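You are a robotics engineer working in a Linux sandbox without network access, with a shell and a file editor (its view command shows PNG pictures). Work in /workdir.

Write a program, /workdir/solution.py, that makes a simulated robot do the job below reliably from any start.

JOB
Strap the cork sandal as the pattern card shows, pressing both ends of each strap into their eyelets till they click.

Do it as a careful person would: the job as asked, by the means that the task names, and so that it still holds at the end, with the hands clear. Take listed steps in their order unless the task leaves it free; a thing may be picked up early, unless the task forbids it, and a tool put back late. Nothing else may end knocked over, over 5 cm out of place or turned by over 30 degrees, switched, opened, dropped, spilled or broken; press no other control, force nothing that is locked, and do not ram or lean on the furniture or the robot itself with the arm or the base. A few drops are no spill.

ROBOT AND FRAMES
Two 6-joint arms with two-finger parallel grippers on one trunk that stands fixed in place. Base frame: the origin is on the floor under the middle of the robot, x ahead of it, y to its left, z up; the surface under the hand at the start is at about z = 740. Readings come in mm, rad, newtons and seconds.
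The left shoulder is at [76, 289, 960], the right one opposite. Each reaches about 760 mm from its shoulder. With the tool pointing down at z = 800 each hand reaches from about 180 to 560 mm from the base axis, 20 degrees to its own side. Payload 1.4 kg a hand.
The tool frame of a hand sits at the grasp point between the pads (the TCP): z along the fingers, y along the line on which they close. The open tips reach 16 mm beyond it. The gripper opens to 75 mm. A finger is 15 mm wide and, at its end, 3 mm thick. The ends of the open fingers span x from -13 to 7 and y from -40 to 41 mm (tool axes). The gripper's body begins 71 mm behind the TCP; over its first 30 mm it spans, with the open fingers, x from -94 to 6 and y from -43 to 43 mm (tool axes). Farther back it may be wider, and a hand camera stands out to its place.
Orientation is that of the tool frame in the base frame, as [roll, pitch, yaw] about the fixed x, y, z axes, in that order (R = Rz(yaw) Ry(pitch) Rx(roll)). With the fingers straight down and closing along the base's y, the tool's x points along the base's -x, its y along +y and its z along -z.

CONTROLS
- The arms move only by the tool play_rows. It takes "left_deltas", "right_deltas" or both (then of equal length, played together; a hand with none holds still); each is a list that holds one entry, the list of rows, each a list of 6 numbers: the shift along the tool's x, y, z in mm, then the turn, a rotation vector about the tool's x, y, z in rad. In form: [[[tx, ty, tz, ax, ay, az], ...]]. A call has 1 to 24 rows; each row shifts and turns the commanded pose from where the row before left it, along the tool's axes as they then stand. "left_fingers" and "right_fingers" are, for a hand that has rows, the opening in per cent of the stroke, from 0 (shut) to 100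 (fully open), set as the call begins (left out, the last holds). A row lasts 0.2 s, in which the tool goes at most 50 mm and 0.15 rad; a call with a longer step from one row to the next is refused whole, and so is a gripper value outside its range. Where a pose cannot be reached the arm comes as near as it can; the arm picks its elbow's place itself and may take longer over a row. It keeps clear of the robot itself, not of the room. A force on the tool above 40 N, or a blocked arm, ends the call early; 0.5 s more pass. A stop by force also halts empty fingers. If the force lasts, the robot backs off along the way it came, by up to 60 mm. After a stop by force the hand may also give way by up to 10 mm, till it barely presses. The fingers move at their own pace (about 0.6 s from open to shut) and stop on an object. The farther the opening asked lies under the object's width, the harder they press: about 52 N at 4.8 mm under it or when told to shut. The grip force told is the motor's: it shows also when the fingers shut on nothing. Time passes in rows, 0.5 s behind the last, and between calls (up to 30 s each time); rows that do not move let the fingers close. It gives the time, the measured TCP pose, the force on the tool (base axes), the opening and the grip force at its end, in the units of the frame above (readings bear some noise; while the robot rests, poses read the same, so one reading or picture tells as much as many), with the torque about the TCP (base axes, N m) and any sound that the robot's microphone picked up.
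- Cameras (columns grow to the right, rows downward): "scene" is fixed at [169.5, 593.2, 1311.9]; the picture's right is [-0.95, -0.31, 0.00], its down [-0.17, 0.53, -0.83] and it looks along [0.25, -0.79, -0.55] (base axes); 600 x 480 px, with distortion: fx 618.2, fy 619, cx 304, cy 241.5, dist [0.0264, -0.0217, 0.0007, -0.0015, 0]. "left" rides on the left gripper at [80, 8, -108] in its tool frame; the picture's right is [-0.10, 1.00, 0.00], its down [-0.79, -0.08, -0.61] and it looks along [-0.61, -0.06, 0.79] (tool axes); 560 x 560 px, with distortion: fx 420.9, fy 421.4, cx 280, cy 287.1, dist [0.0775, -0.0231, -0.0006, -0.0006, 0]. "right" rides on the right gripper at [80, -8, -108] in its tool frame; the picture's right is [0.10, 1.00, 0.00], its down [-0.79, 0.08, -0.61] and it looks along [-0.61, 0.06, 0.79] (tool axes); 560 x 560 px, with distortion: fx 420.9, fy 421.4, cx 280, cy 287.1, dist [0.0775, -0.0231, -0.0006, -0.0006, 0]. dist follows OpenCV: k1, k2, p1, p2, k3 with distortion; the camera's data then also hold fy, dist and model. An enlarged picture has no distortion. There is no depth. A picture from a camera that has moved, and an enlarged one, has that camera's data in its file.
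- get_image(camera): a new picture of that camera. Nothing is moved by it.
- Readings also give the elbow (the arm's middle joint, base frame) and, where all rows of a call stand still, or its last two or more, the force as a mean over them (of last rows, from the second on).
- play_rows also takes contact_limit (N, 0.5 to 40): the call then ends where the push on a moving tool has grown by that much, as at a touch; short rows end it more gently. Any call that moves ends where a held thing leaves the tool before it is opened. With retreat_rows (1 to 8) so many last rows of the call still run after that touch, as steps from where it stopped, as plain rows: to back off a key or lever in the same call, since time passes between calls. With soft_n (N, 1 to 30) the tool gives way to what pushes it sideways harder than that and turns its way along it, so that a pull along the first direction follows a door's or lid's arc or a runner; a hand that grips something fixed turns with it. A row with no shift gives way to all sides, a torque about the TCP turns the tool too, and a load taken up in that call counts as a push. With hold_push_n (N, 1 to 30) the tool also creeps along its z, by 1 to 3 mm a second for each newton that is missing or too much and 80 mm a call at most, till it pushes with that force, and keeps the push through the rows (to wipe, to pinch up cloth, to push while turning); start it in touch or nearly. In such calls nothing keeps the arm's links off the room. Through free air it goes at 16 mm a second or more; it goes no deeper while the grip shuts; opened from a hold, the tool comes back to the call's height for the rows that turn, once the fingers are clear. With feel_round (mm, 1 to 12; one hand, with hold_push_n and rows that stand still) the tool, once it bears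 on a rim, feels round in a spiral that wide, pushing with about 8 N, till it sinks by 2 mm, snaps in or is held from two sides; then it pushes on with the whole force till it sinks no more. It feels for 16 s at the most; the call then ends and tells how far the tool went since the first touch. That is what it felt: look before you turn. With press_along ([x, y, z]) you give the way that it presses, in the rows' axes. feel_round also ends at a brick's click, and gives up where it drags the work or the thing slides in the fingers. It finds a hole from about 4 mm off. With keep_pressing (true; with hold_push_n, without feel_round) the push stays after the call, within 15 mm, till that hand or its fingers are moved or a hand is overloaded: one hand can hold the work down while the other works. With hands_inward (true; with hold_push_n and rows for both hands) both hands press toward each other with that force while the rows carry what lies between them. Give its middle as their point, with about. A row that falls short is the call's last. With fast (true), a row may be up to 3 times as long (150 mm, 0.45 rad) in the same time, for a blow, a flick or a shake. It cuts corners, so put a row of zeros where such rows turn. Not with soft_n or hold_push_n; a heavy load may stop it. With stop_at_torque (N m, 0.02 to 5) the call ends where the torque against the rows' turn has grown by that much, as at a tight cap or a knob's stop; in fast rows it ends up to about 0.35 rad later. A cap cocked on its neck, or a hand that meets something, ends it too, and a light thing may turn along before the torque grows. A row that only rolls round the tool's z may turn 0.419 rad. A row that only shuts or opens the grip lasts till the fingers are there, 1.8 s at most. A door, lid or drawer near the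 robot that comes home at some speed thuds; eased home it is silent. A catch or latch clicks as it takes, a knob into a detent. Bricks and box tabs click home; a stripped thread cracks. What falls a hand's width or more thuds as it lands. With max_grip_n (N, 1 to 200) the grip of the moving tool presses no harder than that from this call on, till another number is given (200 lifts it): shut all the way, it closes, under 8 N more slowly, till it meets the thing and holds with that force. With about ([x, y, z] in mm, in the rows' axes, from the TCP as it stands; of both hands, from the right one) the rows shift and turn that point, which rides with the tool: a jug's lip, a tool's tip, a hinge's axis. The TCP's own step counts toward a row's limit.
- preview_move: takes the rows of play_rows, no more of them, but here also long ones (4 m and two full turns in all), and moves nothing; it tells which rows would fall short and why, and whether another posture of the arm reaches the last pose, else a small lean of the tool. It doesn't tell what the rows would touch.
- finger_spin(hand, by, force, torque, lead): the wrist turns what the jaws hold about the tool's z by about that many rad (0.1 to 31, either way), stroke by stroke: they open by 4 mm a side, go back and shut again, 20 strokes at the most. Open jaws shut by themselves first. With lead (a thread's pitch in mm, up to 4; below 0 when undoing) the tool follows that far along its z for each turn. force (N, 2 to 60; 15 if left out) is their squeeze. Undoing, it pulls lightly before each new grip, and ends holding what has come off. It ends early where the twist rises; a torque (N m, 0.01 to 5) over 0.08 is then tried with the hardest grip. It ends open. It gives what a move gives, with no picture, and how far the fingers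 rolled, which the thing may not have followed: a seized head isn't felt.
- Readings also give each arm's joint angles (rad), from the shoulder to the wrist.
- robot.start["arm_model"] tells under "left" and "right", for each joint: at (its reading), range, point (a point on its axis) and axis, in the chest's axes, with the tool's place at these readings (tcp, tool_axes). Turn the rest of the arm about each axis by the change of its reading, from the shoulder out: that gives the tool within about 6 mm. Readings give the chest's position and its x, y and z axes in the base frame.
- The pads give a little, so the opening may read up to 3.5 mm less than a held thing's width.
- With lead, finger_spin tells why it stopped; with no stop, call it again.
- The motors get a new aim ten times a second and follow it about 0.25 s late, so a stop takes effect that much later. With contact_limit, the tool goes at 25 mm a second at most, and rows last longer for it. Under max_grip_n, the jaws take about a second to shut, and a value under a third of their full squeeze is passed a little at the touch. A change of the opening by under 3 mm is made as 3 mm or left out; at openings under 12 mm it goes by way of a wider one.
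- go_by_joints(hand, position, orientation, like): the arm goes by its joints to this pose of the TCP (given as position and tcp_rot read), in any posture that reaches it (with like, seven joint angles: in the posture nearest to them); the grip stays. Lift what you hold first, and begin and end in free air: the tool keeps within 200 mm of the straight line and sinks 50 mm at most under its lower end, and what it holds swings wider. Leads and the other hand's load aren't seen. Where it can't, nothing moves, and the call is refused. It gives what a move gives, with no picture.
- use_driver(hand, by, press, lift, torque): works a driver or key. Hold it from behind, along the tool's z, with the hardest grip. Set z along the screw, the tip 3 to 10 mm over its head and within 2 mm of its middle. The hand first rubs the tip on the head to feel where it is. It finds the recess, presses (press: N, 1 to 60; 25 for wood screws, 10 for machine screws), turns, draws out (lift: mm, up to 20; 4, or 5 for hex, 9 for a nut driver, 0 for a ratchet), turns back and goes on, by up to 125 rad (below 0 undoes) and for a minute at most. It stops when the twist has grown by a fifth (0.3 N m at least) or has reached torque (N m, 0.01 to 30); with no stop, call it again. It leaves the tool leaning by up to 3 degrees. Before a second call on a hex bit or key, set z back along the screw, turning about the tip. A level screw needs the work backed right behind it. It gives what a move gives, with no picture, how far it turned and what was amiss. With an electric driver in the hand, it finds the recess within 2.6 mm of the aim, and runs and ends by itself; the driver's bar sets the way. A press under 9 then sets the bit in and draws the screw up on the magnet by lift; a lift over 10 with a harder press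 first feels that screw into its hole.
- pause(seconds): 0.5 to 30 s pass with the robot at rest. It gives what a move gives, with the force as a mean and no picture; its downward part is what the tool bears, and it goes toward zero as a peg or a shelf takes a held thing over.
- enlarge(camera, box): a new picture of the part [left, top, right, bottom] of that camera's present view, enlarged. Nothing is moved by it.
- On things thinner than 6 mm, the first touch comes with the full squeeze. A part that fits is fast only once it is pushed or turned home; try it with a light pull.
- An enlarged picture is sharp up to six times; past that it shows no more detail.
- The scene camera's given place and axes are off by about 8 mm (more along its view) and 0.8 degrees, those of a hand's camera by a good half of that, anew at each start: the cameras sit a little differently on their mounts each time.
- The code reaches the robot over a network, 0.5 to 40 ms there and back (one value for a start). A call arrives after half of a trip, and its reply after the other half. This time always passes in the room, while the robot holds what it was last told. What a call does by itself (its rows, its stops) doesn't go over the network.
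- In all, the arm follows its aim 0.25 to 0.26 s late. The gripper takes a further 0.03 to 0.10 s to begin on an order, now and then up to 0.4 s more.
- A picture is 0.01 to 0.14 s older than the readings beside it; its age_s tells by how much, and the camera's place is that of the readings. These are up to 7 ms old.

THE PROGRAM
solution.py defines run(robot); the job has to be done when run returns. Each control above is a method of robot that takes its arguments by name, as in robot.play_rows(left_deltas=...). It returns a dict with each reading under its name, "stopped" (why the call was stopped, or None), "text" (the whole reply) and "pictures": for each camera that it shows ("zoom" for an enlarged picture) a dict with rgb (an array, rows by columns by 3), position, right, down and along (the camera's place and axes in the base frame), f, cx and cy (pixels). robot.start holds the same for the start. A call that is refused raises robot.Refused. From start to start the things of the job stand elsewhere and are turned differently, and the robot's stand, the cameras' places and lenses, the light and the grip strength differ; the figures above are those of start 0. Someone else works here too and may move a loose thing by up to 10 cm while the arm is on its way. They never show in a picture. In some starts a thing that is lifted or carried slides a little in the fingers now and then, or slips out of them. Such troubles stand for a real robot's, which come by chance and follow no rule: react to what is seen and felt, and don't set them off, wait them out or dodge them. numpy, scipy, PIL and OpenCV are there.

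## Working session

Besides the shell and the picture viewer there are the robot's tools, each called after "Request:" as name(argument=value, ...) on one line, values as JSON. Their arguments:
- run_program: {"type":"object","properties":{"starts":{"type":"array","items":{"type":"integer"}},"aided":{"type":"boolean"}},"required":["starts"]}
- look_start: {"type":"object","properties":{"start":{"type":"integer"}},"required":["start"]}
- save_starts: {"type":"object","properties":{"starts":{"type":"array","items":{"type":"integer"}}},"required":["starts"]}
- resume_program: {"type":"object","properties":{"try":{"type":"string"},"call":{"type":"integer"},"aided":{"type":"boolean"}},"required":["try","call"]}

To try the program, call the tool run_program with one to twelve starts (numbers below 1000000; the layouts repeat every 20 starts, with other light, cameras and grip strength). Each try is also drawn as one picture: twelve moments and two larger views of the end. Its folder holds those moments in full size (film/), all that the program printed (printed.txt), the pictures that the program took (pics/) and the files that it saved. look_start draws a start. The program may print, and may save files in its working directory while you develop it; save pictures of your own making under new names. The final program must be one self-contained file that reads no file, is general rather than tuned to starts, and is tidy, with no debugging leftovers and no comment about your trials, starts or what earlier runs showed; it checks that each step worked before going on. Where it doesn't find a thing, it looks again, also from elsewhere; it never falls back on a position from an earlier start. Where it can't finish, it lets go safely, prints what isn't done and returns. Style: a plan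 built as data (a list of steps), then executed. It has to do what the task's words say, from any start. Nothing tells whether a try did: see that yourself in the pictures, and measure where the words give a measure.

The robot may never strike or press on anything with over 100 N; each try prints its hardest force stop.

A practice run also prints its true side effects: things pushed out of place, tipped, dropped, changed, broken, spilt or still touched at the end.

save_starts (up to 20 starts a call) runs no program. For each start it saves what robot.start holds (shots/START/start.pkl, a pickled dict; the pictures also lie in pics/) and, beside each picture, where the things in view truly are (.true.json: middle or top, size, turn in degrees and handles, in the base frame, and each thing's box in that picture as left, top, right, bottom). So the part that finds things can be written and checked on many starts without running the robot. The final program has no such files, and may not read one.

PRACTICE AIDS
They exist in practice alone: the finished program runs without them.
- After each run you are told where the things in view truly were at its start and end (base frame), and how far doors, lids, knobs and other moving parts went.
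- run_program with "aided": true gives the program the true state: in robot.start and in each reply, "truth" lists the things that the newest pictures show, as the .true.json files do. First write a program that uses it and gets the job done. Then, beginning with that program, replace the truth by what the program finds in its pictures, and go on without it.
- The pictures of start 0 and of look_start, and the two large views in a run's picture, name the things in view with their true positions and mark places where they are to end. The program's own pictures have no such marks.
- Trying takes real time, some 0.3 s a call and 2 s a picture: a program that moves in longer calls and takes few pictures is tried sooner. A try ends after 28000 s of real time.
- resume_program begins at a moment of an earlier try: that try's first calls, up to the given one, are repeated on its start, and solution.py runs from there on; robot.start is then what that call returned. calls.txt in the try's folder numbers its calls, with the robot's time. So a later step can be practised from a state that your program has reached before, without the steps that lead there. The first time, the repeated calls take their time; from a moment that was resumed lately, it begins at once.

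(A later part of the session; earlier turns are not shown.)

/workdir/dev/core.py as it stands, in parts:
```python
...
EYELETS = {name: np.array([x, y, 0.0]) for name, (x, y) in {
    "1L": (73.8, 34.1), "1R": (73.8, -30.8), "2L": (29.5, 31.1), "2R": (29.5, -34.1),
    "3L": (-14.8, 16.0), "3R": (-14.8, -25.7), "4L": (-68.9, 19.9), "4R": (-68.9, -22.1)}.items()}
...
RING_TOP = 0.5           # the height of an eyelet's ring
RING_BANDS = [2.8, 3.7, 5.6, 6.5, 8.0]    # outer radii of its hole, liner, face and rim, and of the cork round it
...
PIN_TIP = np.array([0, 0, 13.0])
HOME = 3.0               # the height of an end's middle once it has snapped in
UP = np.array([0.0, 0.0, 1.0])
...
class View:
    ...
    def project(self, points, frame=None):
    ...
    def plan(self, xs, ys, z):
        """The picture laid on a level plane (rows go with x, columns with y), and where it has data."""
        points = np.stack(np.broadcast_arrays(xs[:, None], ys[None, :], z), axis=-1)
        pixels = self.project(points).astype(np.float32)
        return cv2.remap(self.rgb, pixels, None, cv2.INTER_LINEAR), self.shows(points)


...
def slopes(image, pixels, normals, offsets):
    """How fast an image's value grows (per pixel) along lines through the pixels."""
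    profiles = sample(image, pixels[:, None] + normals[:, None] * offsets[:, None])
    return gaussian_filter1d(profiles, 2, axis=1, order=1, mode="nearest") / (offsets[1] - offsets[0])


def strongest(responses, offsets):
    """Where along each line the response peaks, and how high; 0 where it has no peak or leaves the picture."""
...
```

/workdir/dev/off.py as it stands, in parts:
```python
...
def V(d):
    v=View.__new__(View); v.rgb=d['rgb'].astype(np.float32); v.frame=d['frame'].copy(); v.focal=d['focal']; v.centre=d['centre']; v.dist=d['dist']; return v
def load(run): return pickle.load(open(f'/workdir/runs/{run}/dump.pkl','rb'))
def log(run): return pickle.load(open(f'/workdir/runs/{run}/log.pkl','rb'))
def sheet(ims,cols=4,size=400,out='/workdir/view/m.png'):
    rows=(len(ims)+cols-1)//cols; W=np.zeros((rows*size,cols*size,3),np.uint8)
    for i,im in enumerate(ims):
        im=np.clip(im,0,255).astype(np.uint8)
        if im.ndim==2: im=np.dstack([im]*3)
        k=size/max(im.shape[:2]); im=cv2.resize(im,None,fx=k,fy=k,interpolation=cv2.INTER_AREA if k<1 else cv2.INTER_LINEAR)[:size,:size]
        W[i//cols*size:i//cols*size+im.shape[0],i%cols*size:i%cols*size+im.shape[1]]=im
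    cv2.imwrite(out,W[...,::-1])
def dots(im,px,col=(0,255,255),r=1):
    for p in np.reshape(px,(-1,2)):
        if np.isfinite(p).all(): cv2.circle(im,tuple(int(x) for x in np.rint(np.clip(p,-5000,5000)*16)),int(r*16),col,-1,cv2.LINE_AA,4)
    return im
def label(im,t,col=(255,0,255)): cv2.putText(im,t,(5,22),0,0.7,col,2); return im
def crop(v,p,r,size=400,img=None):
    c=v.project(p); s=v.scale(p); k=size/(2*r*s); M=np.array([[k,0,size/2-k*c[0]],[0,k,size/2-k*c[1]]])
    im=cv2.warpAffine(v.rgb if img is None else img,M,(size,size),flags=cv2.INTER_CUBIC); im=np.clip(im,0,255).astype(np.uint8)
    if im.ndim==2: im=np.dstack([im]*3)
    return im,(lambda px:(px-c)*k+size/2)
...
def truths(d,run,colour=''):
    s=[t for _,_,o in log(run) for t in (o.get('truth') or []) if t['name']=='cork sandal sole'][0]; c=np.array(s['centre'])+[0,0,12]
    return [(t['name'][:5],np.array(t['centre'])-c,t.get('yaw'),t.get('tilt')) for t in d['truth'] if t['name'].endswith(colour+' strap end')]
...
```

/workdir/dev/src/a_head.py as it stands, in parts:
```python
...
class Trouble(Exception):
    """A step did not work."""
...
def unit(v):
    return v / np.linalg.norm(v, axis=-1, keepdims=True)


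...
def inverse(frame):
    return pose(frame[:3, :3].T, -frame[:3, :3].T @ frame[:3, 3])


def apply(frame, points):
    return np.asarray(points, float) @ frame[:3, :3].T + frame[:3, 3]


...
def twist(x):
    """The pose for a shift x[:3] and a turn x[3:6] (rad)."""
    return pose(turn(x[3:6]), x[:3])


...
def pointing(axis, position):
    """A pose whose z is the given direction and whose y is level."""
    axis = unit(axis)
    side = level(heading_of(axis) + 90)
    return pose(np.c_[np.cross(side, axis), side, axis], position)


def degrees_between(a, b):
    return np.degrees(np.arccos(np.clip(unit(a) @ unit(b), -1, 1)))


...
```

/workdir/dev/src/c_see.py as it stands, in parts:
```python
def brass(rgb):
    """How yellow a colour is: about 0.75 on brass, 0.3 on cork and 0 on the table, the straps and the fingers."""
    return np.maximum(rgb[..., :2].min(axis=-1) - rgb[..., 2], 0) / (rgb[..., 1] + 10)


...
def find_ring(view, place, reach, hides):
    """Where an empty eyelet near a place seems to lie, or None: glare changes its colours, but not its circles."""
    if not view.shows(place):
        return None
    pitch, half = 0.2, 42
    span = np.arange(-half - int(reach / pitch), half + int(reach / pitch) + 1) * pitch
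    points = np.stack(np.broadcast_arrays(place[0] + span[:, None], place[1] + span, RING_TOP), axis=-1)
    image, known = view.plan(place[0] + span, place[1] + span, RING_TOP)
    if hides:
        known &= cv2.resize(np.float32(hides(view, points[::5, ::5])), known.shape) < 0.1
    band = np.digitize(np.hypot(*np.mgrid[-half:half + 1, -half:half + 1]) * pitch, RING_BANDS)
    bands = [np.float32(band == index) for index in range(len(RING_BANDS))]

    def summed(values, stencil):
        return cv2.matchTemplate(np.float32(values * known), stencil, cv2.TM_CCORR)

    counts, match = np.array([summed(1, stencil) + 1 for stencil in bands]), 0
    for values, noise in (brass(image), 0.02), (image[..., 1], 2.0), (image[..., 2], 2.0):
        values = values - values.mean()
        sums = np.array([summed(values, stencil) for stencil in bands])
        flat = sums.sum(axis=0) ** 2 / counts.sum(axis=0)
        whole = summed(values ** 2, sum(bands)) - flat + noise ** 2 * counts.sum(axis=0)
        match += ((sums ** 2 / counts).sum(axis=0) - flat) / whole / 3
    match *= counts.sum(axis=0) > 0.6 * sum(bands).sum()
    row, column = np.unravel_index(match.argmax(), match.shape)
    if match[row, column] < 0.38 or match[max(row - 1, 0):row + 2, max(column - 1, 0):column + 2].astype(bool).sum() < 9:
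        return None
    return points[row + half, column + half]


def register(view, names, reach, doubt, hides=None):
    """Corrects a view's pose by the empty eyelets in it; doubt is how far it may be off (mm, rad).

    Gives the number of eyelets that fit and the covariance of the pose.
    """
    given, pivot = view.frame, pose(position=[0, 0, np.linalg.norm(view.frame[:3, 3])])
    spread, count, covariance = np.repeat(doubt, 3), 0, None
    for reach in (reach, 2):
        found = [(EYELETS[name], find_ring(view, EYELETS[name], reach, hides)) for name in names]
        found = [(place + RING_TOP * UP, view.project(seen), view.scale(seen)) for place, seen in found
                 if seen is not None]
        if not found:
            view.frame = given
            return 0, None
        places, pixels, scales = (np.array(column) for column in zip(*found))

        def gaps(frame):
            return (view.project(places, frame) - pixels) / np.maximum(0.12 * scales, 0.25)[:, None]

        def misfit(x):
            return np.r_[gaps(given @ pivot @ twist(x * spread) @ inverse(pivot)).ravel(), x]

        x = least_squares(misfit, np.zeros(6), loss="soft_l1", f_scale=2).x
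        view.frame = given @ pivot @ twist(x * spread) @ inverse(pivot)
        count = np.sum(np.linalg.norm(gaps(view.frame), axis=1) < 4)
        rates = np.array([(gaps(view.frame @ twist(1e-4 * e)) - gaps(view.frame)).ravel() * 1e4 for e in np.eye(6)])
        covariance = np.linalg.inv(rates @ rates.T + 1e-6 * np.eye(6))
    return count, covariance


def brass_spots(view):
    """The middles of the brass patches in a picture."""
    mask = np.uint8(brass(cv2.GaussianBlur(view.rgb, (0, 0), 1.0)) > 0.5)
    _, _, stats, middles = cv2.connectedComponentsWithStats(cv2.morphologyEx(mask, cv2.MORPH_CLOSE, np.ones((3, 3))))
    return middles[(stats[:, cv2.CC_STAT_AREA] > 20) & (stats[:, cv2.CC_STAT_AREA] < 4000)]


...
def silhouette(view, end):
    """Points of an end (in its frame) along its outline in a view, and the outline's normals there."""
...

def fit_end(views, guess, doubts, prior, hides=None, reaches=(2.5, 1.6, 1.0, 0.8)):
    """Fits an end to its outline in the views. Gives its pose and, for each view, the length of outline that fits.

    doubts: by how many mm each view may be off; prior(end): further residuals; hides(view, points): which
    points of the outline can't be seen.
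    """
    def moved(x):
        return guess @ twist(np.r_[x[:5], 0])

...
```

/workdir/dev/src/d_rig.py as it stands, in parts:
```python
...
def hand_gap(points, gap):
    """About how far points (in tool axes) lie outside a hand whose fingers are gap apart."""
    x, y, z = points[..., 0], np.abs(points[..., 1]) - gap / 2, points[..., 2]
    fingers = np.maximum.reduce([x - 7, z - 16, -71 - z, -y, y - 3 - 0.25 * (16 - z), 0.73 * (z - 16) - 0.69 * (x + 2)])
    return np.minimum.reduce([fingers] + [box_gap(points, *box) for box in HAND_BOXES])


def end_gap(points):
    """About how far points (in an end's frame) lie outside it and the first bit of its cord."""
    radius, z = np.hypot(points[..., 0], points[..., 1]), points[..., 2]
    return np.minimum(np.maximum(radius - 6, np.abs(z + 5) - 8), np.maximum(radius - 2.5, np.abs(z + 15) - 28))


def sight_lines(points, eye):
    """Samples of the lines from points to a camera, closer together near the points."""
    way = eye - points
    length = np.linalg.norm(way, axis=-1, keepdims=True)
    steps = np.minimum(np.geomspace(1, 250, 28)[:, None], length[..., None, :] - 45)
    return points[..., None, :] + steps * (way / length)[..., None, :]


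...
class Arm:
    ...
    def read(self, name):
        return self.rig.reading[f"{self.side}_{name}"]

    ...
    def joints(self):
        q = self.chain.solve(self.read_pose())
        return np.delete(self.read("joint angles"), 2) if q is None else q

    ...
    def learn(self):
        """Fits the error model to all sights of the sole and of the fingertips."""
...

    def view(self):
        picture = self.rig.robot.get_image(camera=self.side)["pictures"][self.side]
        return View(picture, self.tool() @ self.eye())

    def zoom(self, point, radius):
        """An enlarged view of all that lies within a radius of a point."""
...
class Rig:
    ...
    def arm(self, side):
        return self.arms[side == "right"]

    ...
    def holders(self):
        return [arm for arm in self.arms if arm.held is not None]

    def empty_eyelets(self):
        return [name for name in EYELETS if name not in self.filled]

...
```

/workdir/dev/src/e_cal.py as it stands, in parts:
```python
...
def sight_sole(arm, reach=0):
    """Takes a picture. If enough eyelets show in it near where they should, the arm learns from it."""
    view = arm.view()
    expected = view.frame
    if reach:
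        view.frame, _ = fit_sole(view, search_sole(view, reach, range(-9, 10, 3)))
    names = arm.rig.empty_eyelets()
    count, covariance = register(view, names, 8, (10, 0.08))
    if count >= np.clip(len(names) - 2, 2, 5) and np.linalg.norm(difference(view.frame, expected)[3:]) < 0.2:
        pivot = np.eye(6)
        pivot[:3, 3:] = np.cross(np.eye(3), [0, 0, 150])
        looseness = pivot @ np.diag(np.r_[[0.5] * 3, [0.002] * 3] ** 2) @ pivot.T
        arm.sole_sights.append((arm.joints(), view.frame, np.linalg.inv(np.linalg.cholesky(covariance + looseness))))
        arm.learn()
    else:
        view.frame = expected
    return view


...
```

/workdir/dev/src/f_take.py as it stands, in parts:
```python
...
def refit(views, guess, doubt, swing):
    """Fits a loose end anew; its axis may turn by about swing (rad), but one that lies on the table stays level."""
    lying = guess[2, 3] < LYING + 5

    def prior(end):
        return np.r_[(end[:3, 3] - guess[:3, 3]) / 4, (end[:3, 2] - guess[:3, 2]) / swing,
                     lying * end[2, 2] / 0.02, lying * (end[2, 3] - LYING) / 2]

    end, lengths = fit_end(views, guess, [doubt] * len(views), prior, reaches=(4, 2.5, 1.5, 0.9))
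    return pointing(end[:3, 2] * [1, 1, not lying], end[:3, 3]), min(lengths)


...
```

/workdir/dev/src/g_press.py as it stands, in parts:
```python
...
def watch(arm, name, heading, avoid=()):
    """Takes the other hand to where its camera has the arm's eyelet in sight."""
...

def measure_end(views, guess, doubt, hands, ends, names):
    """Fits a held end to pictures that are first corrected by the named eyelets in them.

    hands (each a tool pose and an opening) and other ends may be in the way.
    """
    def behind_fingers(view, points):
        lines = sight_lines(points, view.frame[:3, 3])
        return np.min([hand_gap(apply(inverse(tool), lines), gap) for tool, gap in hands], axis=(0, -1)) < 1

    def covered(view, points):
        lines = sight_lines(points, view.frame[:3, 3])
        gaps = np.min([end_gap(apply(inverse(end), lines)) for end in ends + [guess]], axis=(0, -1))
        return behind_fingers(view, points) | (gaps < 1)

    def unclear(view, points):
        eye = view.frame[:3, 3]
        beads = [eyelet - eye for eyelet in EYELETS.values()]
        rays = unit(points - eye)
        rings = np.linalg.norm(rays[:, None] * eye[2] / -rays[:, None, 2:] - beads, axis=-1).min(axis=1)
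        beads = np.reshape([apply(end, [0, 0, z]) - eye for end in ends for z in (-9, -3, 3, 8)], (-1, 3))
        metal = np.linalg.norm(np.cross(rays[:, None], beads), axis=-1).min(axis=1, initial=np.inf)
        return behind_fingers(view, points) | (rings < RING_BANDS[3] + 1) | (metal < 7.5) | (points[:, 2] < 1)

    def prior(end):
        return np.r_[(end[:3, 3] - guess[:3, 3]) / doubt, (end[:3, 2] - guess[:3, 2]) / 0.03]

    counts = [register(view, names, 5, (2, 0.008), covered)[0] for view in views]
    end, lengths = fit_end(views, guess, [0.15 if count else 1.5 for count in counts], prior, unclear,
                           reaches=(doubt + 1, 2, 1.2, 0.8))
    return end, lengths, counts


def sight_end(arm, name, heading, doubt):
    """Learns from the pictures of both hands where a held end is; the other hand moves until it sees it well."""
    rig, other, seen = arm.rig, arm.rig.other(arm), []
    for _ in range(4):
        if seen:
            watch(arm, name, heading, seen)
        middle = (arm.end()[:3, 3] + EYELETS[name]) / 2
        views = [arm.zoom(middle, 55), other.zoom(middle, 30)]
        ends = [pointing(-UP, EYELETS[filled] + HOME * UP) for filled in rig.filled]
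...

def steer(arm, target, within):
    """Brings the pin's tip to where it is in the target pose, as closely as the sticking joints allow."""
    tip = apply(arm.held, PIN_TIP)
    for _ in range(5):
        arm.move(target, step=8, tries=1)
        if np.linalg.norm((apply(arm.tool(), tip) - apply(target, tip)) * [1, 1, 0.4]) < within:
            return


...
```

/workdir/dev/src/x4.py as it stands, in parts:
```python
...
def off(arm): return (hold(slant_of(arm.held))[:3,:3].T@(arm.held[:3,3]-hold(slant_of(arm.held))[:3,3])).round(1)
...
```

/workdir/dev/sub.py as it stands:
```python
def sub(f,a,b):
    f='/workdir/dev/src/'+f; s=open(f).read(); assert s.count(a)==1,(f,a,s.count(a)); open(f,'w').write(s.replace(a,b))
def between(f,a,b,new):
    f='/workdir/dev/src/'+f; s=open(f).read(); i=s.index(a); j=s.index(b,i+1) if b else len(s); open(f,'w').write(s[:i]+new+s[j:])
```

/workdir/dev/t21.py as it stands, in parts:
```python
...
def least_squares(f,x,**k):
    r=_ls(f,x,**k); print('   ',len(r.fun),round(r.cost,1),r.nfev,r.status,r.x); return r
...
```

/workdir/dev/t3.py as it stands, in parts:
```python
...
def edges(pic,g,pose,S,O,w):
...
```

```bash
cd /workdir; cat > dev/t42.py <<'E'
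exec(open('/workdir/dev/off.py').read())
ims=[]
for run in sys.argv[1:]:
    for d in load(run):
        if d['name']!='measure_end': continue
        views=[V(v) for v in d['args'][0]]; guess=d['args'][1]; v=views[0]
        ang=degrees_between(guess[:3,3]-v.frame[:3,3],guess[:3,2])
        if ang>40: continue
        im,f=crop(v,apply(guess,[0,0,-13]),14,200); im=np.clip(im*(200/np.percentile(im,95)),0,255).astype(np.uint8)
        dots(im,f(v.project(apply(guess,[(3.5*np.cos(a),3.5*np.sin(a),-13) for a in np.arange(10)*np.pi/5]))),(255,0,255),r=1)
        ims.append(label(im,'%d %.0f'%(d['n'],ang)))
print(len(ims)); sheet(ims,8,200)
E
python3 dev/t42.py 030_start0 030_start9 030_start2 029_start0
```

```text
40
```

View /workdir/view/m.png

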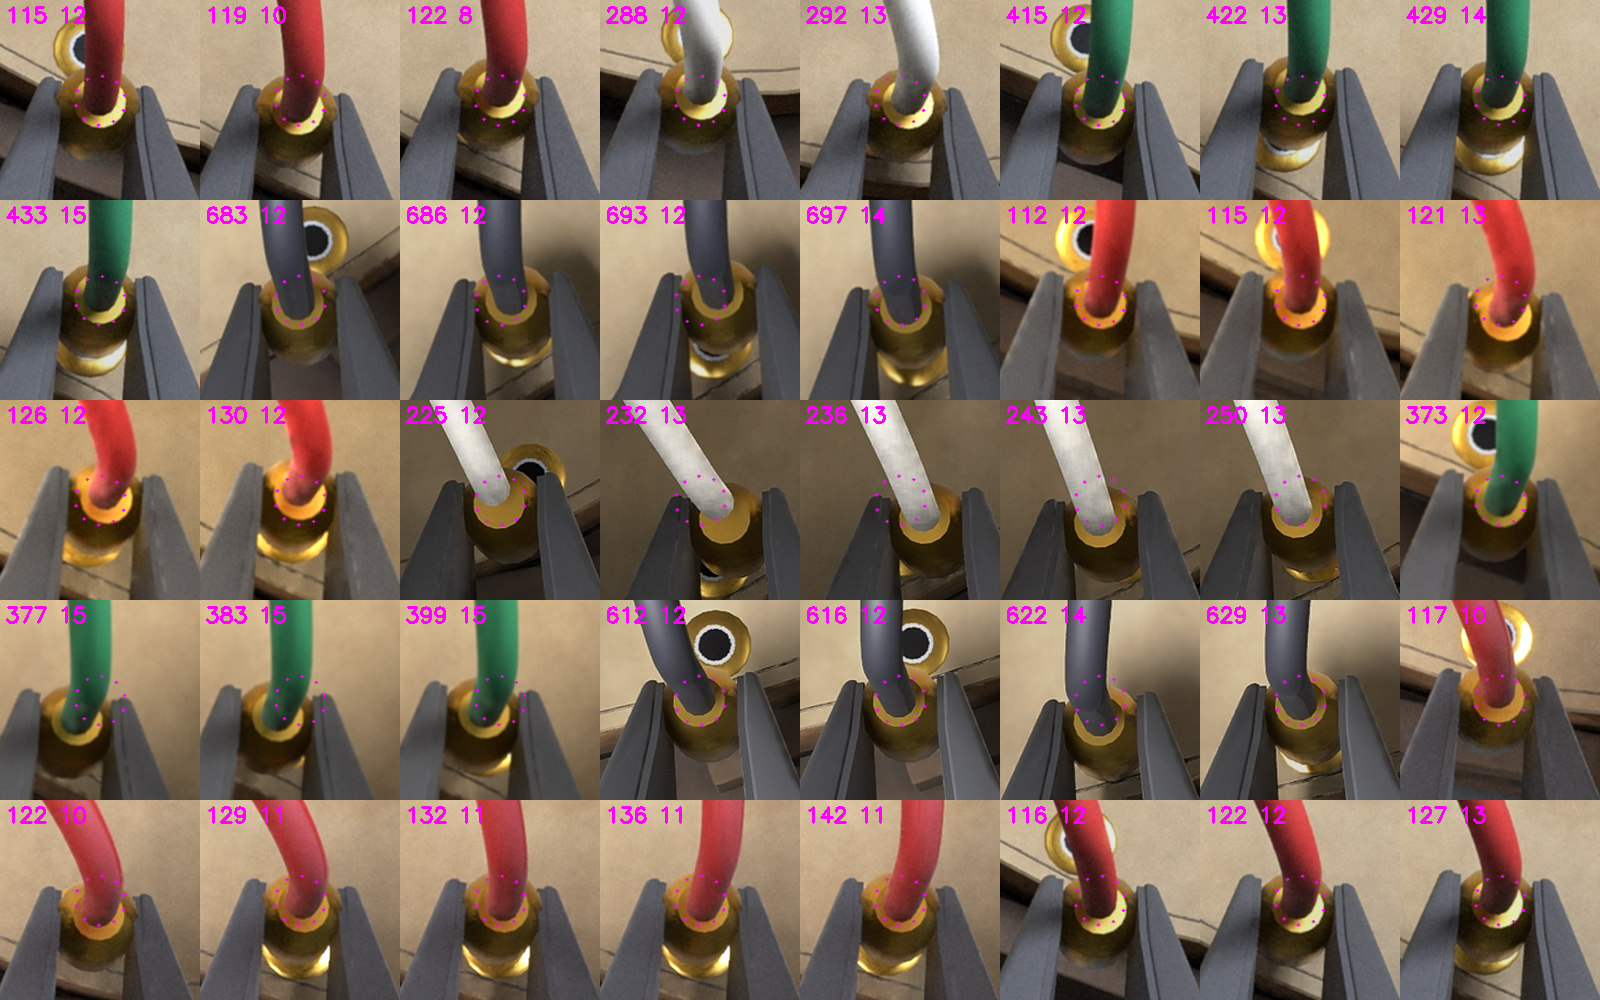

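```bash
cd /workdir; cp -r dev/src dev/src_bak2; python3 - <<'E'
exec(open('/workdir/dev/sub.py').read())
sub('c_see.py','''    pitch, half = 0.2, 42
''','''    pitch, half, reach = 0.2, 42, reach / max(unit(view.frame[:3, 3] - place)[2], 0.35)
''')
between('c_see.py','def register(','def brass_spots','''def leeway(shift, swing, depth):
    """A matrix that makes a camera's twist of six errors of size 1: shifts, and swings (rad) about a point ahead."""
    matrix = np.diag(np.repeat([shift, swing], 3))
    matrix[:3, 3:] = swing * np.cross(np.eye(3), [0, 0, depth])
    return matrix


def register(view, names, reach, doubt, hides=None):
    """Corrects a view's pose by the empty eyelets in it; doubt is how far it may be off (mm, rad).

    Gives the number of eyelets that fit and the leeway that is left.
    """
    given, loose = view.frame, leeway(*doubt, np.linalg.norm(view.frame[:3, 3]))
    for reach in (reach, 2):
        found = [(EYELETS[name], find_ring(view, EYELETS[name], reach, hides)) for name in names]
        found = [(place + RING_TOP * UP, view.project(seen), view.scale(seen)) for place, seen in found
                 if seen is not None]
        if not found:
            view.frame = given
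            return 0, loose
        places, pixels, scales = (np.array(column) for column in zip(*found))

        def gaps(x):
            return (view.project(places, given @ twist(loose @ x)) - pixels) / np.maximum(0.12 * scales, 0.25)[:, None]

        x = least_squares(lambda x: np.r_[gaps(x).ravel(), x], np.zeros(6), loss="soft_l1", f_scale=2).x
        view.frame = given @ twist(loose @ x)
    fitting = np.linalg.norm(gaps(x), axis=1) < 4
    rates = np.array([(gaps(x + 1e-3 * e) - gaps(x))[fitting].ravel() * 1e3 for e in np.eye(6)])
    return fitting.sum(), loose @ np.linalg.cholesky(np.linalg.inv(rates @ rates.T + np.eye(6)))


def find_cap(view, place, reach):
    """Where the flat back of an upright end seems to lie in a view from above, or None. Its cord hides half of it."""
    pitch, half = 0.1, 45
    span = np.arange(-half - int(reach / pitch), half + int(reach / pitch) + 1) * pitch
    image = cv2.GaussianBlur(view.plan(place[0] + span, place[1] + span, place[2])[0], (0, 0), 1.5)
    yellow = np.log(np.maximum(image[..., :2].min(axis=-1) - image[..., 2], 0) + 10)
    x, y = np.mgrid[-half:half + 1, -half:half + 1] * pitch
    radius, (down_x, down_y, _) = np.hypot(x, y), view.frame[:3, 1]
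    inner, outer = ((np.abs(radius - r) < 0.15) & (x * down_x + y * down_y > 0) for r in (3.15, 3.85))
    match = cv2.matchTemplate(yellow, np.float32(inner / inner.sum() - outer / outer.sum()), cv2.TM_CCORR)
    _, score, _, (column, row) = cv2.minMaxLoc(match)
    return place + [span[row + half], span[column + half], 0] if score > 0.2 else None


''')
between('c_see.py','def fit_end(',None,'''def fit_end(views, guess, leeways, prior, hides=None, reaches=(2.5, 1.6, 1.0, 0.8)):
    """Fits an end to its outline in the views, whose poses may give by their leeways.

    prior(end, frames): further residuals; hides(view, points): which points of the outline can't be seen.
    Gives the end's pose, the views' poses and, for each view, the length of outline that fits.
    """
    def poses(x):
        parts = np.split(x[5:], len(views))
        return guess @ twist(np.r_[x[:5], 0]), [view.frame @ twist(loose @ part)
                                                for view, loose, part in zip(views, leeways, parts)]

    def gaps(end, frames):
        return [np.sum((view.project(apply(end, points), frame) - edge) * normals, axis=1) / scale
                for view, frame, scale, (points, normals, edge) in zip(views, frames, scales, edges)]

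    def misfit(x):
        end, frames = poses(x)
        gap, soft = np.concatenate(gaps(end, frames)), reach / 4
        return np.r_[np.sign(gap) * np.sqrt(np.log1p((gap / soft) ** 2)) * soft / 0.3, x[5:], prior(end, frames)]

    scales = [view.scale(guess[:3, 3]) for view in views]
    images = [[cv2.GaussianBlur(image, (0, 0), max(0.6, 0.1 * scale))
               for image in (brass(view.rgb), np.log(view.rgb.mean(axis=-1) + 20))]
              for view, scale in zip(views, scales)]
    x = np.zeros(5 + sum(loose.shape[1] for loose in leeways))
    for reach in reaches:
        (end, frames), edges = poses(x), []
        for view, frame, image, scale in zip(views, frames, images, scales):
            points, normals = silhouette(view, end)
            pixels = view.project(apply(end, points), frame)
            offsets = np.arange(-1, 1.001, 0.1 / reach) * max(reach * scale, 2.5)
            yellow, bright = (slopes(channel, pixels, normals, offsets) for channel in image)
            place, strength = strongest(np.maximum(-yellow, 0) + 0.35 * np.abs(bright), offsets)
            seen = strength * max(0.6 * scale, 2.5) > 0.1
            if hides:
                seen &= ~hides(view, apply(end, points))
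            edges.append((points[seen], normals[seen], (pixels + normals * place[:, None])[seen]))
        x = least_squares(misfit, x, x_scale=np.r_[1, 1, 1, 0.1, 0.1, np.ones(len(x) - 5)], ftol=1e-4).x
    end, frames = poses(x)
    return end, frames, [0.7 * np.sum(np.abs(gap) < max(0.3, 0.7 / scale))
                         for gap, scale in zip(gaps(end, frames), scales)]
''')
sub('e_cal.py','''    count, covariance = register(view, names, 8, (10, 0.08))
''','''    count, loose = register(view, names, 8, (10, 0.08))
''')
between('e_cal.py','        pivot = np.eye(6)','        arm.learn()\n    else','''        loose = np.c_[loose, leeway(0.5, 0.002, 150)]
        arm.sole_sights.append((arm.joints(), view.frame, np.linalg.inv(np.linalg.cholesky(loose @ loose.T))))
''')
sub('f_take.py','    def prior(end):','    def prior(end, _):')
sub('f_take.py','end, lengths = fit_end(views, guess, [doubt] * len(views), prior, reaches=(4, 2.5, 1.5, 0.9))',
 'end, _, lengths = fit_end(views, guess, [doubt * np.eye(6, 2)] * len(views), prior, reaches=(4, 2.5, 1.5, 0.9))')
between('g_press.py','def measure_end(','def steer','''def measure_end(views, guess, doubt, hands, ends, names):
    """Fits a held end to the pictures of its own hand and of the other, and both pictures to the eyelets in them.

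    The end may sit by doubt (mm) elsewhere in its hand. The hands (each a tool pose and an opening) and other ends
    may be in the way. Gives what fit_end gives, and the number of eyelets in each view.
    """
    def carried(frame, index):
        return views[index].frame @ inverse(given[index]) @ frame

    def behind_fingers(view, points):
        lines = sight_lines(points, view.frame[:3, 3])
        return np.min([hand_gap(apply(inverse(carried(tool, index)), lines), gap)
                       for index, (tool, gap) in enumerate(hands)], axis=(0, -1)) < 1

    def covered(view, points):
        lines = sight_lines(points, view.frame[:3, 3])
        gaps = np.min([end_gap(apply(inverse(end), lines)) for end in ends + [carried(guess, 0)]], axis=(0, -1))
        return behind_fingers(view, points) | (gaps < 1)

    def unclear(view, points):
        eye = view.frame[:3, 3]
        rays = unit(points - eye)
        beads = [eyelet - eye for eyelet in EYELETS.values()]
        rings = np.linalg.norm(rays[:, None] * eye[2] / -rays[:, None, 2:] - beads, axis=-1).min(axis=1)
        beads = np.reshape([apply(end, [0, 0, z]) - eye for end in ends for z in (-9, -3, 3, 8)], (-1, 3))
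        metal = np.linalg.norm(np.cross(rays[:, None], beads), axis=-1).min(axis=1, initial=np.inf)
        return (behind_fingers(view, points) | (rings < RING_BANDS[3] + 1) | (metal < 7.5) | (points[:, 2] < 1)
                | (view is own and from_behind))

    def prior(end, frames):
        expected, back = frames[0] @ inverse(given[0]) @ guess, apply(end, -PIN_TIP)
        off_cap = [] if cap is None else (own.project(back, frames[0]) - own.project(cap)) / own.scale(cap) / 0.15
        return np.r_[(end[:3, 3] - expected[:3, 3]) / doubt, (end[:3, 2] - expected[:3, 2]) / 0.02, off_cap]

    own, given = views[0], [view.frame for view in views]
    counts, leeways = zip(*(register(view, names, 5, (2.5, 0.008), covered) for view in views))
    start = carried(guess, 0)
    from_behind = degrees_between(start[:3, 3] - own.frame[:3, 3], start[:3, 2]) < 35
    cap = find_cap(own, apply(start, -PIN_TIP), 5) if from_behind else None
    return *fit_end(views, start, leeways, prior, unclear, reaches=(3.5, 2, 1.2, 0.8)), counts


def sight_end(arm, name, heading, doubt):
    """Learns from the pictures of both hands where a held end is; the other hand moves until it sees it well."""
    rig, other, seen = arm.rig, arm.rig.other(arm), []
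    for _ in range(4):
        if seen:
            watch(arm, name, heading, seen)
        middle = (arm.end()[:3, 3] + EYELETS[name]) / 2
        views = [arm.zoom(middle, 65), other.zoom(middle, 30)]
        given = [view.frame for view in views]
        ends = [pointing(-UP, EYELETS[filled] + HOME * UP) for filled in rig.filled]
        ends += [hand.end() for hand in rig.holders() if hand is other]
        hands = [(hand.tool(), hand.gap()) for hand in (arm, other)]
        end, frames, lengths, counts = measure_end(views, arm.end(), doubt, hands, ends, rig.empty_eyelets())
        if lengths[1] > 18 and counts[1]:
            for hand, frame, before in zip((arm, other), frames, given):
                hand.correct(apply(frame @ inverse(before), end[:3, 3]) - end[:3, 3])
            arm.held = inverse(arm.tool()) @ end
            return
        seen.append(EYELETS[name] - views[1].frame[:3, 3])
    raise Trouble(f"the end over eyelet {name} was not seen well")


''')
sub('d_rig.py','''    def view(self):''','''    def correct(self, shift):
        """Takes note, until the model is next fitted, that the hand truly stands by this shift elsewhere."""
        self.errors = self.errors + np.r_[[0] * 17, shift, 0, 0, 0]

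    def view(self):''')
E
dev/b.sh x4.py
cat > dev/t43.py <<'E'
exec(open('/workdir/dev/off.py').read())
ims=[]; errs=[]
_fc=find_cap; CAP=[None]
def find_cap(*a): CAP[0]=_fc(*a); return CAP[0]
for run in sys.argv[1:]:
    for d in load(run):
        if d['name']!='measure_end': continue
        views=[V(v) for v in d['args'][0]]; guess,doubt,hands,ends,names=d['args'][1:]
        hands=sorted(hands,key=lambda h:np.linalg.norm(h[0][:3,3]-guess[:3,3])); CAP[0]=None
        t0=time.time(); e,fr,l,c=measure_end(views,guess,2,hands,ends,names)
        t=min(truths(d,run),key=lambda t:np.linalg.norm(t[1]-e[:3,3])); old=d['out'][0]
        print(run,d['n'],'new',(e[:3,3]-t[1]).round(1),'old',(old[:3,3]-t[1]).round(1),np.degrees(e[:2,2]).round(),t[3],np.round(l),np.array(c),np.array(d['out'][-1]),'cap' if CAP[0] is not None else '','%.1fs'%(time.time()-t0))
        if CAP[0] is not None:
            v=views[0]; im,f=crop(v,CAP[0],10,200); im=np.clip(im*(200/np.percentile(im,95)),0,255).astype(np.uint8)
            dots(im,f(v.project(CAP[0]+[(3.5*np.cos(a),3.5*np.sin(a),0) for a in np.arange(10)*np.pi/5])),(255,0,255),r=1); ims.append(label(im,str(d['n'])))
sheet(ims,8,200)
E
python3 dev/t43.py 030_start0 030_start9 030_start2
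```

```text
1570 ../../solution.py
030_start0 115 new [-0.3  0.5  0.3] old [-0.4  1.4  0.5] [0. 0.] 1 [ 0. 37.] [2 1] [2 1] cap 0.5s
030_start0 119 new [0.7 1.  0.7] old [0.5 1.5 0.8] [ 1. -1.] 3 [ 0. 34.] [2 1] [2 1] cap 0.5s
030_start0 122 new [ 0.4  0.8 -0.1] old [0.2 0.7 0. ] [ 0. -0.] 4 [ 0. 34.] [2 1] [2 1] cap 0.5s
030_start0 196 new [-0.3 -0.4 -0.2] old [-0.4 -0.4 -0.3] [-1.  0.] 0 [41. 34.] [3 2] [3 2]  0.5s
030_start0 201 new [-0.7 -0.4  0.2] old [-1.1 -0.4  0.3] [-0. -1.] 1 [34. 31.] [3 1] [3 1]  0.6s
030_start0 288 new [-1.7 -0.   0.9] old [-2.1  0.6  1.2] [-0. -1.] 0 [ 0. 37.] [0 1] [0 1] cap 0.3s
030_start0 292 new [-2.6  0.1  1.1] old [-2.8  0.3  1.2] [ 0. -0.] 1 [ 0. 36.] [0 1] [0 1] cap 0.3s
030_start0 347 new [ 0.2 -1.2  0.6] old [ 0.  -1.3  0.5] [1. 1.] 1 [31. 42.] [2 2] [2 2]  0.4s
030_start0 351 new [-0.4 -1.2  1.1] old [-0.4 -1.1  1.1] [-0. -0.] 1 [31. 39.] [2 2] [2 2]  0.4s
030_start0 415 new [-0.3  0.5  0.7] old [-0.6 -0.1  0.4] [ 0. -1.] 0 [ 0. 37.] [3 1] [2 1] cap 0.4s
030_start0 422 new [-0.5 -0.6  0.3] old [-0.5 -0.3  0.5] [ 0. -0.] 2 [ 0. 37.] [2 2] [2 2] cap 0.6s
030_start0 429 new [-0.7 -0.2  0.5] old [-0.7  0.2  0.7] [-1. -0.] 2 [ 0. 35.] [2 2] [2 2] cap 0.6s
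030_start0 433 new [-0.3 -0.5  0.1] old [-0.3 -0.1  0.2] [ 0. -0.] 2 [ 0. 35.] [2 2] [2 2] cap 0.6s
030_start0 484 new [-0.2 -0.4  0.6] old [-0.2 -0.3  0.5] [-0. -0.] 0 [31. 27.] [1 1] [1 1]  0.3s
030_start0 491 new [-0.6  0.8 -0.3] old [-0.5  0.3  0.6] [-0. -0.] 0 [28. 15.] [0 0] [0 0]  0.3s
030_start0 496 new [ 0.  -0.5 -0.4] old [-0.  -0.7  0.5] [-0.  0.] 0 [26. 21.] [0 0] [0 0]  0.3s
030_start0 501 new [-1.4  1.6 -1.4] old [-0.3 -0.5  0.4] [0. 0.] 0 [27. 27.] [0 0] [0 0]  0.3s
030_start0 506 new [-0.8  0.3 -0.5] old [-0.6 -0.7  0.2] [ 0. -0.] 0 [27. 22.] [0 1] [0 1]  0.3s
030_start0 511 new [-0.2 -0.7  0.7] old [-0.3 -0.1 -0.4] [-0. -0.] 1 [29. 24.] [1 1] [1 0]  0.3s
030_start0 516 new [-0.9 -0.6  0.2] old [-0.9 -0.6  0.2] [-0. -0.] 1 [28. 17.] [1 0] [1 0]  0.3s
030_start0 521 new [-0.6  0.1  0.3] old [-0.5  0.1  0.4] [-0. -1.] 0 [29. 24.] [1 0] [1 0]  0.3s
030_start0 526 new [-0.6  0.1  0.4] old [-0.5  0.2  0.4] [-1.  0.] 0 [29. 38.] [1 1] [1 1]  0.4s
030_start0 683 new [ 0.3 -0.9  0.8] old [ 0.1 -1.4  0.9] [0. 0.] 1 [ 0. 46.] [2 1] [1 1] cap 0.4s
030_start0 686 new [ 0.2 -0.8  0.3] old [ 1.  -1.  -0.3] [-0.  1.] 0 [ 0. 43.] [1 1] [1 2] cap 0.4s
030_start0 693 new [ 1.1  2.8 -1.5] old [ 0.  -0.6 -0.2] [-1. -0.] 1 [ 0. 31.] [1 1] [1 1] cap 0.5s
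030_start0 697 new [ 1.  -0.5 -0.7] old [ 1.  -0.6 -0.7] [ 1. -0.] 2 [ 0. 33.] [1 2] [1 2] cap 0.5s
030_start0 750 new [-0.1 -1.2 -0.2] old [-0.1 -1.3 -0.4] [1. 1.] 2 [13. 34.] [1 1] [1 1]  0.4s
030_start0 757 new [ 0.5 -1.5 -1. ] old [ 0.2 -1.2 -0.7] [-0. -0.] 2 [15. 22.] [0 1] [0 1]  0.3s
030_start0 763 new [ 0.  -0.9  0.4] old [ 0.8 -1.9 -0.4] [-0.  0.] 3 [15. 29.] [0 1] [0 1]  0.3s
030_start9 112 new [-0.3  0.1 -0.5] old [-0.6  1.7 -1.2] [-0.  0.] 1 [ 0. 42.] [2 0] [2 0] cap 0.5s
030_start9 115 new [-0.1 -0.5  0.5] old [-0.9  0.8  0.7] [-1.  0.] 1 [ 0. 34.] [2 1] [2 1] cap 0.5s
030_start9 121 new [ 0.2 -0.4  0.2] old [-0.6  0.8  0.7] [-0. -0.] 1 [ 0. 37.] [2 1] [2 1] cap 0.5s
030_start9 126 new [ 0.2 -0.3 -0.1] old [ 0.  -0.  -0.1] [-1.  0.] 2 [ 0. 40.] [2 1] [2 1] cap 0.5s
030_start9 130 new [0.6 0.2 0.1] old [0.4 0.5 0.2] [ 0. -0.] 1 [ 0. 36.] [2 1] [2 1] cap 0.5s
030_start9 155 new [-0.7 -0.5 -0. ] old [-1.  -0.6 -0. ] [0. 1.] 1 [36. 38.] [3 1] [3 1]  0.5s
030_start9 162 new [-1.1 -0.1  0.4] old [-1.4 -0.1  0.5] [-0. -0.] 1 [37. 41.] [3 2] [3 2]  0.6s
030_start9 225 new [-0.6  2.7 -7.6] old [ 3.5  1.2 -2.2] [ 0. -1.] 1 [0. 7.] [0 1] [0 1] cap 0.4s
030_start9 232 new [-0.  -0.5 -0.5] old [ 3.  -1.3 -0.5] [0. 0.] 1 [ 0. 27.] [1 0] [1 0] cap 0.4s
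030_start9 236 new [ 0.2 -0.1 -0.1] old [ 0.3 -0.3 -1.7] [-1.  1.] 2 [ 0. 32.] [1 1] [1 1] cap 0.4s
030_start9 243 new [ 0.1 -0.8  0.3] old [ 0.  -1.3  0.4] [-0.  1.] 1 [ 0. 36.] [1 1] [1 1] cap 0.5s
030_start9 250 new [ 0.4 -0.1 -0.3] old [ 0.4 -0.4 -0.2] [0. 0.] 1 [ 0. 35.] [1 1] [1 1] cap 0.5s
030_start9 302 new [-0.4 -0.7  1.1] old [-0.3 -0.8  0.8] [ 0. -0.] 0 [36. 29.] [1 1] [1 1]  0.4s
030_start9 305 new [-0.2 -0.8 -0.2] old [-0.2 -0.7 -0.3] [-0. -0.] 0 [31. 31.] [1 1] [1 1]  0.4s
030_start9 310 new [-0.6 -1.   0.1] old [-0.5 -1.   0. ] [ 1. -0.] 1 [29. 29.] [1 1] [1 1]  0.4s
030_start9 373 new [-0.5 -0.6 -0.2] old [0.6 4.7 2. ] [ 0. -0.] 0 [ 0. 36.] [3 1] [2 1] cap 0.5s
030_start9 377 new [-0.6 -0.2  0.3] old [0.8 4.7 2.6] [0. 0.] 1 [ 0. 31.] [2 1] [2 1] cap 0.5s
030_start9 383 new [-0.5 -0.6  0.4] old [0.7 3.2 2.3] [0. 0.] 2 [ 0. 30.] [2 2] [2 2] cap 0.5s
030_start9 399 new [-0.3 -1.2  0.4] old [0.7 2.2 2. ] [ 0. -0.] 2 [ 0. 36.] [2 1] [2 1] cap 0.6s
030_start9 452 new [0.9 0.2 0.8] old [1.  0.2 0.7] [-0.  1.] 1 [29. 24.] [1 1] [1 1]  0.3s
030_start9 459 new [ 0.4  0.5 -0. ] old [ 0.7  0.  -0.3] [-0.  0.] 0 [29. 15.] [1 1] [1 0]  0.3s
030_start9 464 new [-0.2  1.7  0.8] old [ 0.7  0.4 -0. ] [-0. -0.] 0 [31. 15.] [1 0] [1 0]  0.3s
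030_start9 469 new [1.  0.4 0. ] old [1.  0.2 0.1] [ 0. -0.] 0 [29. 25.] [1 1] [1 1]  0.3s
030_start9 476 new [ 0.6 -0.   0.5] old [-0.1 -1.   0.4] [ 0. -0.] 1 [26. 22.] [1 1] [0 0]  0.3s
030_start9 483 new [-0.6  1.5  1.3] old [ 0.4 -0.1  0.3] [-0. -0.] 1 [30.  5.] [1 0] [1 0]  0.3s
030_start9 488 new [-0.1  2.   1.2] old [0.5 0.8 0.6] [-1.  0.] 1 [29. 15.] [1 0] [1 0]  0.3s
030_start9 493 new [ 2.3 -1.4 -0.6] old [ 1.5 -0.3 -0.2] [-2.  0.] 1 [25. 11.] [1 0] [1 0]  0.3s
030_start9 504 new [ 1.1 -1.3 -0.4] old [ 1.  -1.1 -0.4] [-0.  1.] 1 [27. 24.] [1 0] [1 0]  0.3s
030_start9 509 new [0.3 0.4 0.2] old [ 0.4 -0.1 -0.2] [-1. -1.] 1 [26. 22.] [1 0] [1 0]  0.3s
030_start9 514 new [0.2 0.1 0.8] old [0.2 0.  0.7] [-0.  0.] 1 [31. 39.] [1 1] [1 1]  0.3s
030_start9 520 new [0.7 0.3 0.7] old [0.8 0.2 0.6] [0. 0.] 1 [29. 35.] [1 1] [1 1]  0.3s
030_start9 612 new [-4.8 -3.9  1.6] old [ 0.2 -0.6  0.5] [1. 1.] 1 [ 0. 40.] [2 0] [2 0] cap 0.3s
030_start9 616 new [-1.4 -3.3  1.6] old [ 0.4 -2.2  0.6] [4. 1.] 1 [ 0. 38.] [2 1] [2 1] cap 0.4s
030_start9 622 new [ 0.1 -3.   1.7] old [ 0.5 -0.5  0.7] [3. 1.] 1 [ 0. 37.] [1 2] [1 2] cap 0.5s
030_start9 629 new [0.  0.2 0.2] old [0.1 0.  0.2] [0. 0.] 0 [ 0. 40.] [1 2] [1 2] cap 0.5s
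030_start9 681 new [-0.9 -0.5  0. ] old [-1.5 -0.1  0.3] [ 0. -1.] 1 [41. 37.] [0 1] [0 1]  0.3s
030_start9 688 new [-0.8 -0.3  0.2] old [-1.3  0.1  0.5] [-0. -1.] 1 [43. 31.] [0 1] [0 1]  0.3s
030_start9 693 new [ 0.4 -0.8  0.3] old [ 0.1 -0.6  0.4] [0. 0.] 1 [38. 33.] [0 1] [0 1]  0.3s
030_start9 700 new [-0.2 -0.2  0.6] old [-0.8  0.2  0.8] [ 0. -0.] 0 [43. 33.] [0 1] [0 1]  0.3s
030_start2 117 new [-0.3  0.3  0.4] old [-0.6  1.3  0.5] [-1. -1.] 1 [ 0. 38.] [2 1] [2 1] cap 0.4s
030_start2 122 new [-0.7  0.4  0.3] old [-1.4  1.8  0.8] [ 0. -0.] 2 [ 0. 38.] [3 1] [3 1] cap 0.5s
030_start2 129 new [-0.1  0.1  0.8] old [-0.1 -0.   1.6] [-1.  0.] 1 [ 0. 29.] [2 0] [2 0] cap 0.4s
030_start2 132 new [-0.   0.1 -0.5] old [-0.1 -0.   0.4] [-1.  1.] 1 [ 0. 27.] [3 0] [3 0] cap 0.5s
030_start2 136 new [ 0.1 -0.   0.1] old [-0.   0.   0.2] [-0.  1.] 1 [ 0. 36.] [2 2] [2 2] cap 0.6s
030_start2 142 new [-0.1  0.2  0.2] old [-0.3  0.4  0.3] [1. 0.] 0 [ 0. 44.] [4 2] [4 2] cap 0.6s
030_start2 195 new [-0.8 -1.4  0.1] old [-1.  -1.5  0.1] [-1.  1.] 1 [34. 37.] [2 2] [2 2]  0.5s
030_start2 202 new [ 0.2 -1.  -0.1] old [-1.  -1.4  0.3] [-0. -0.] 1 [43. 38.] [1 2] [2 2]  0.5s
```

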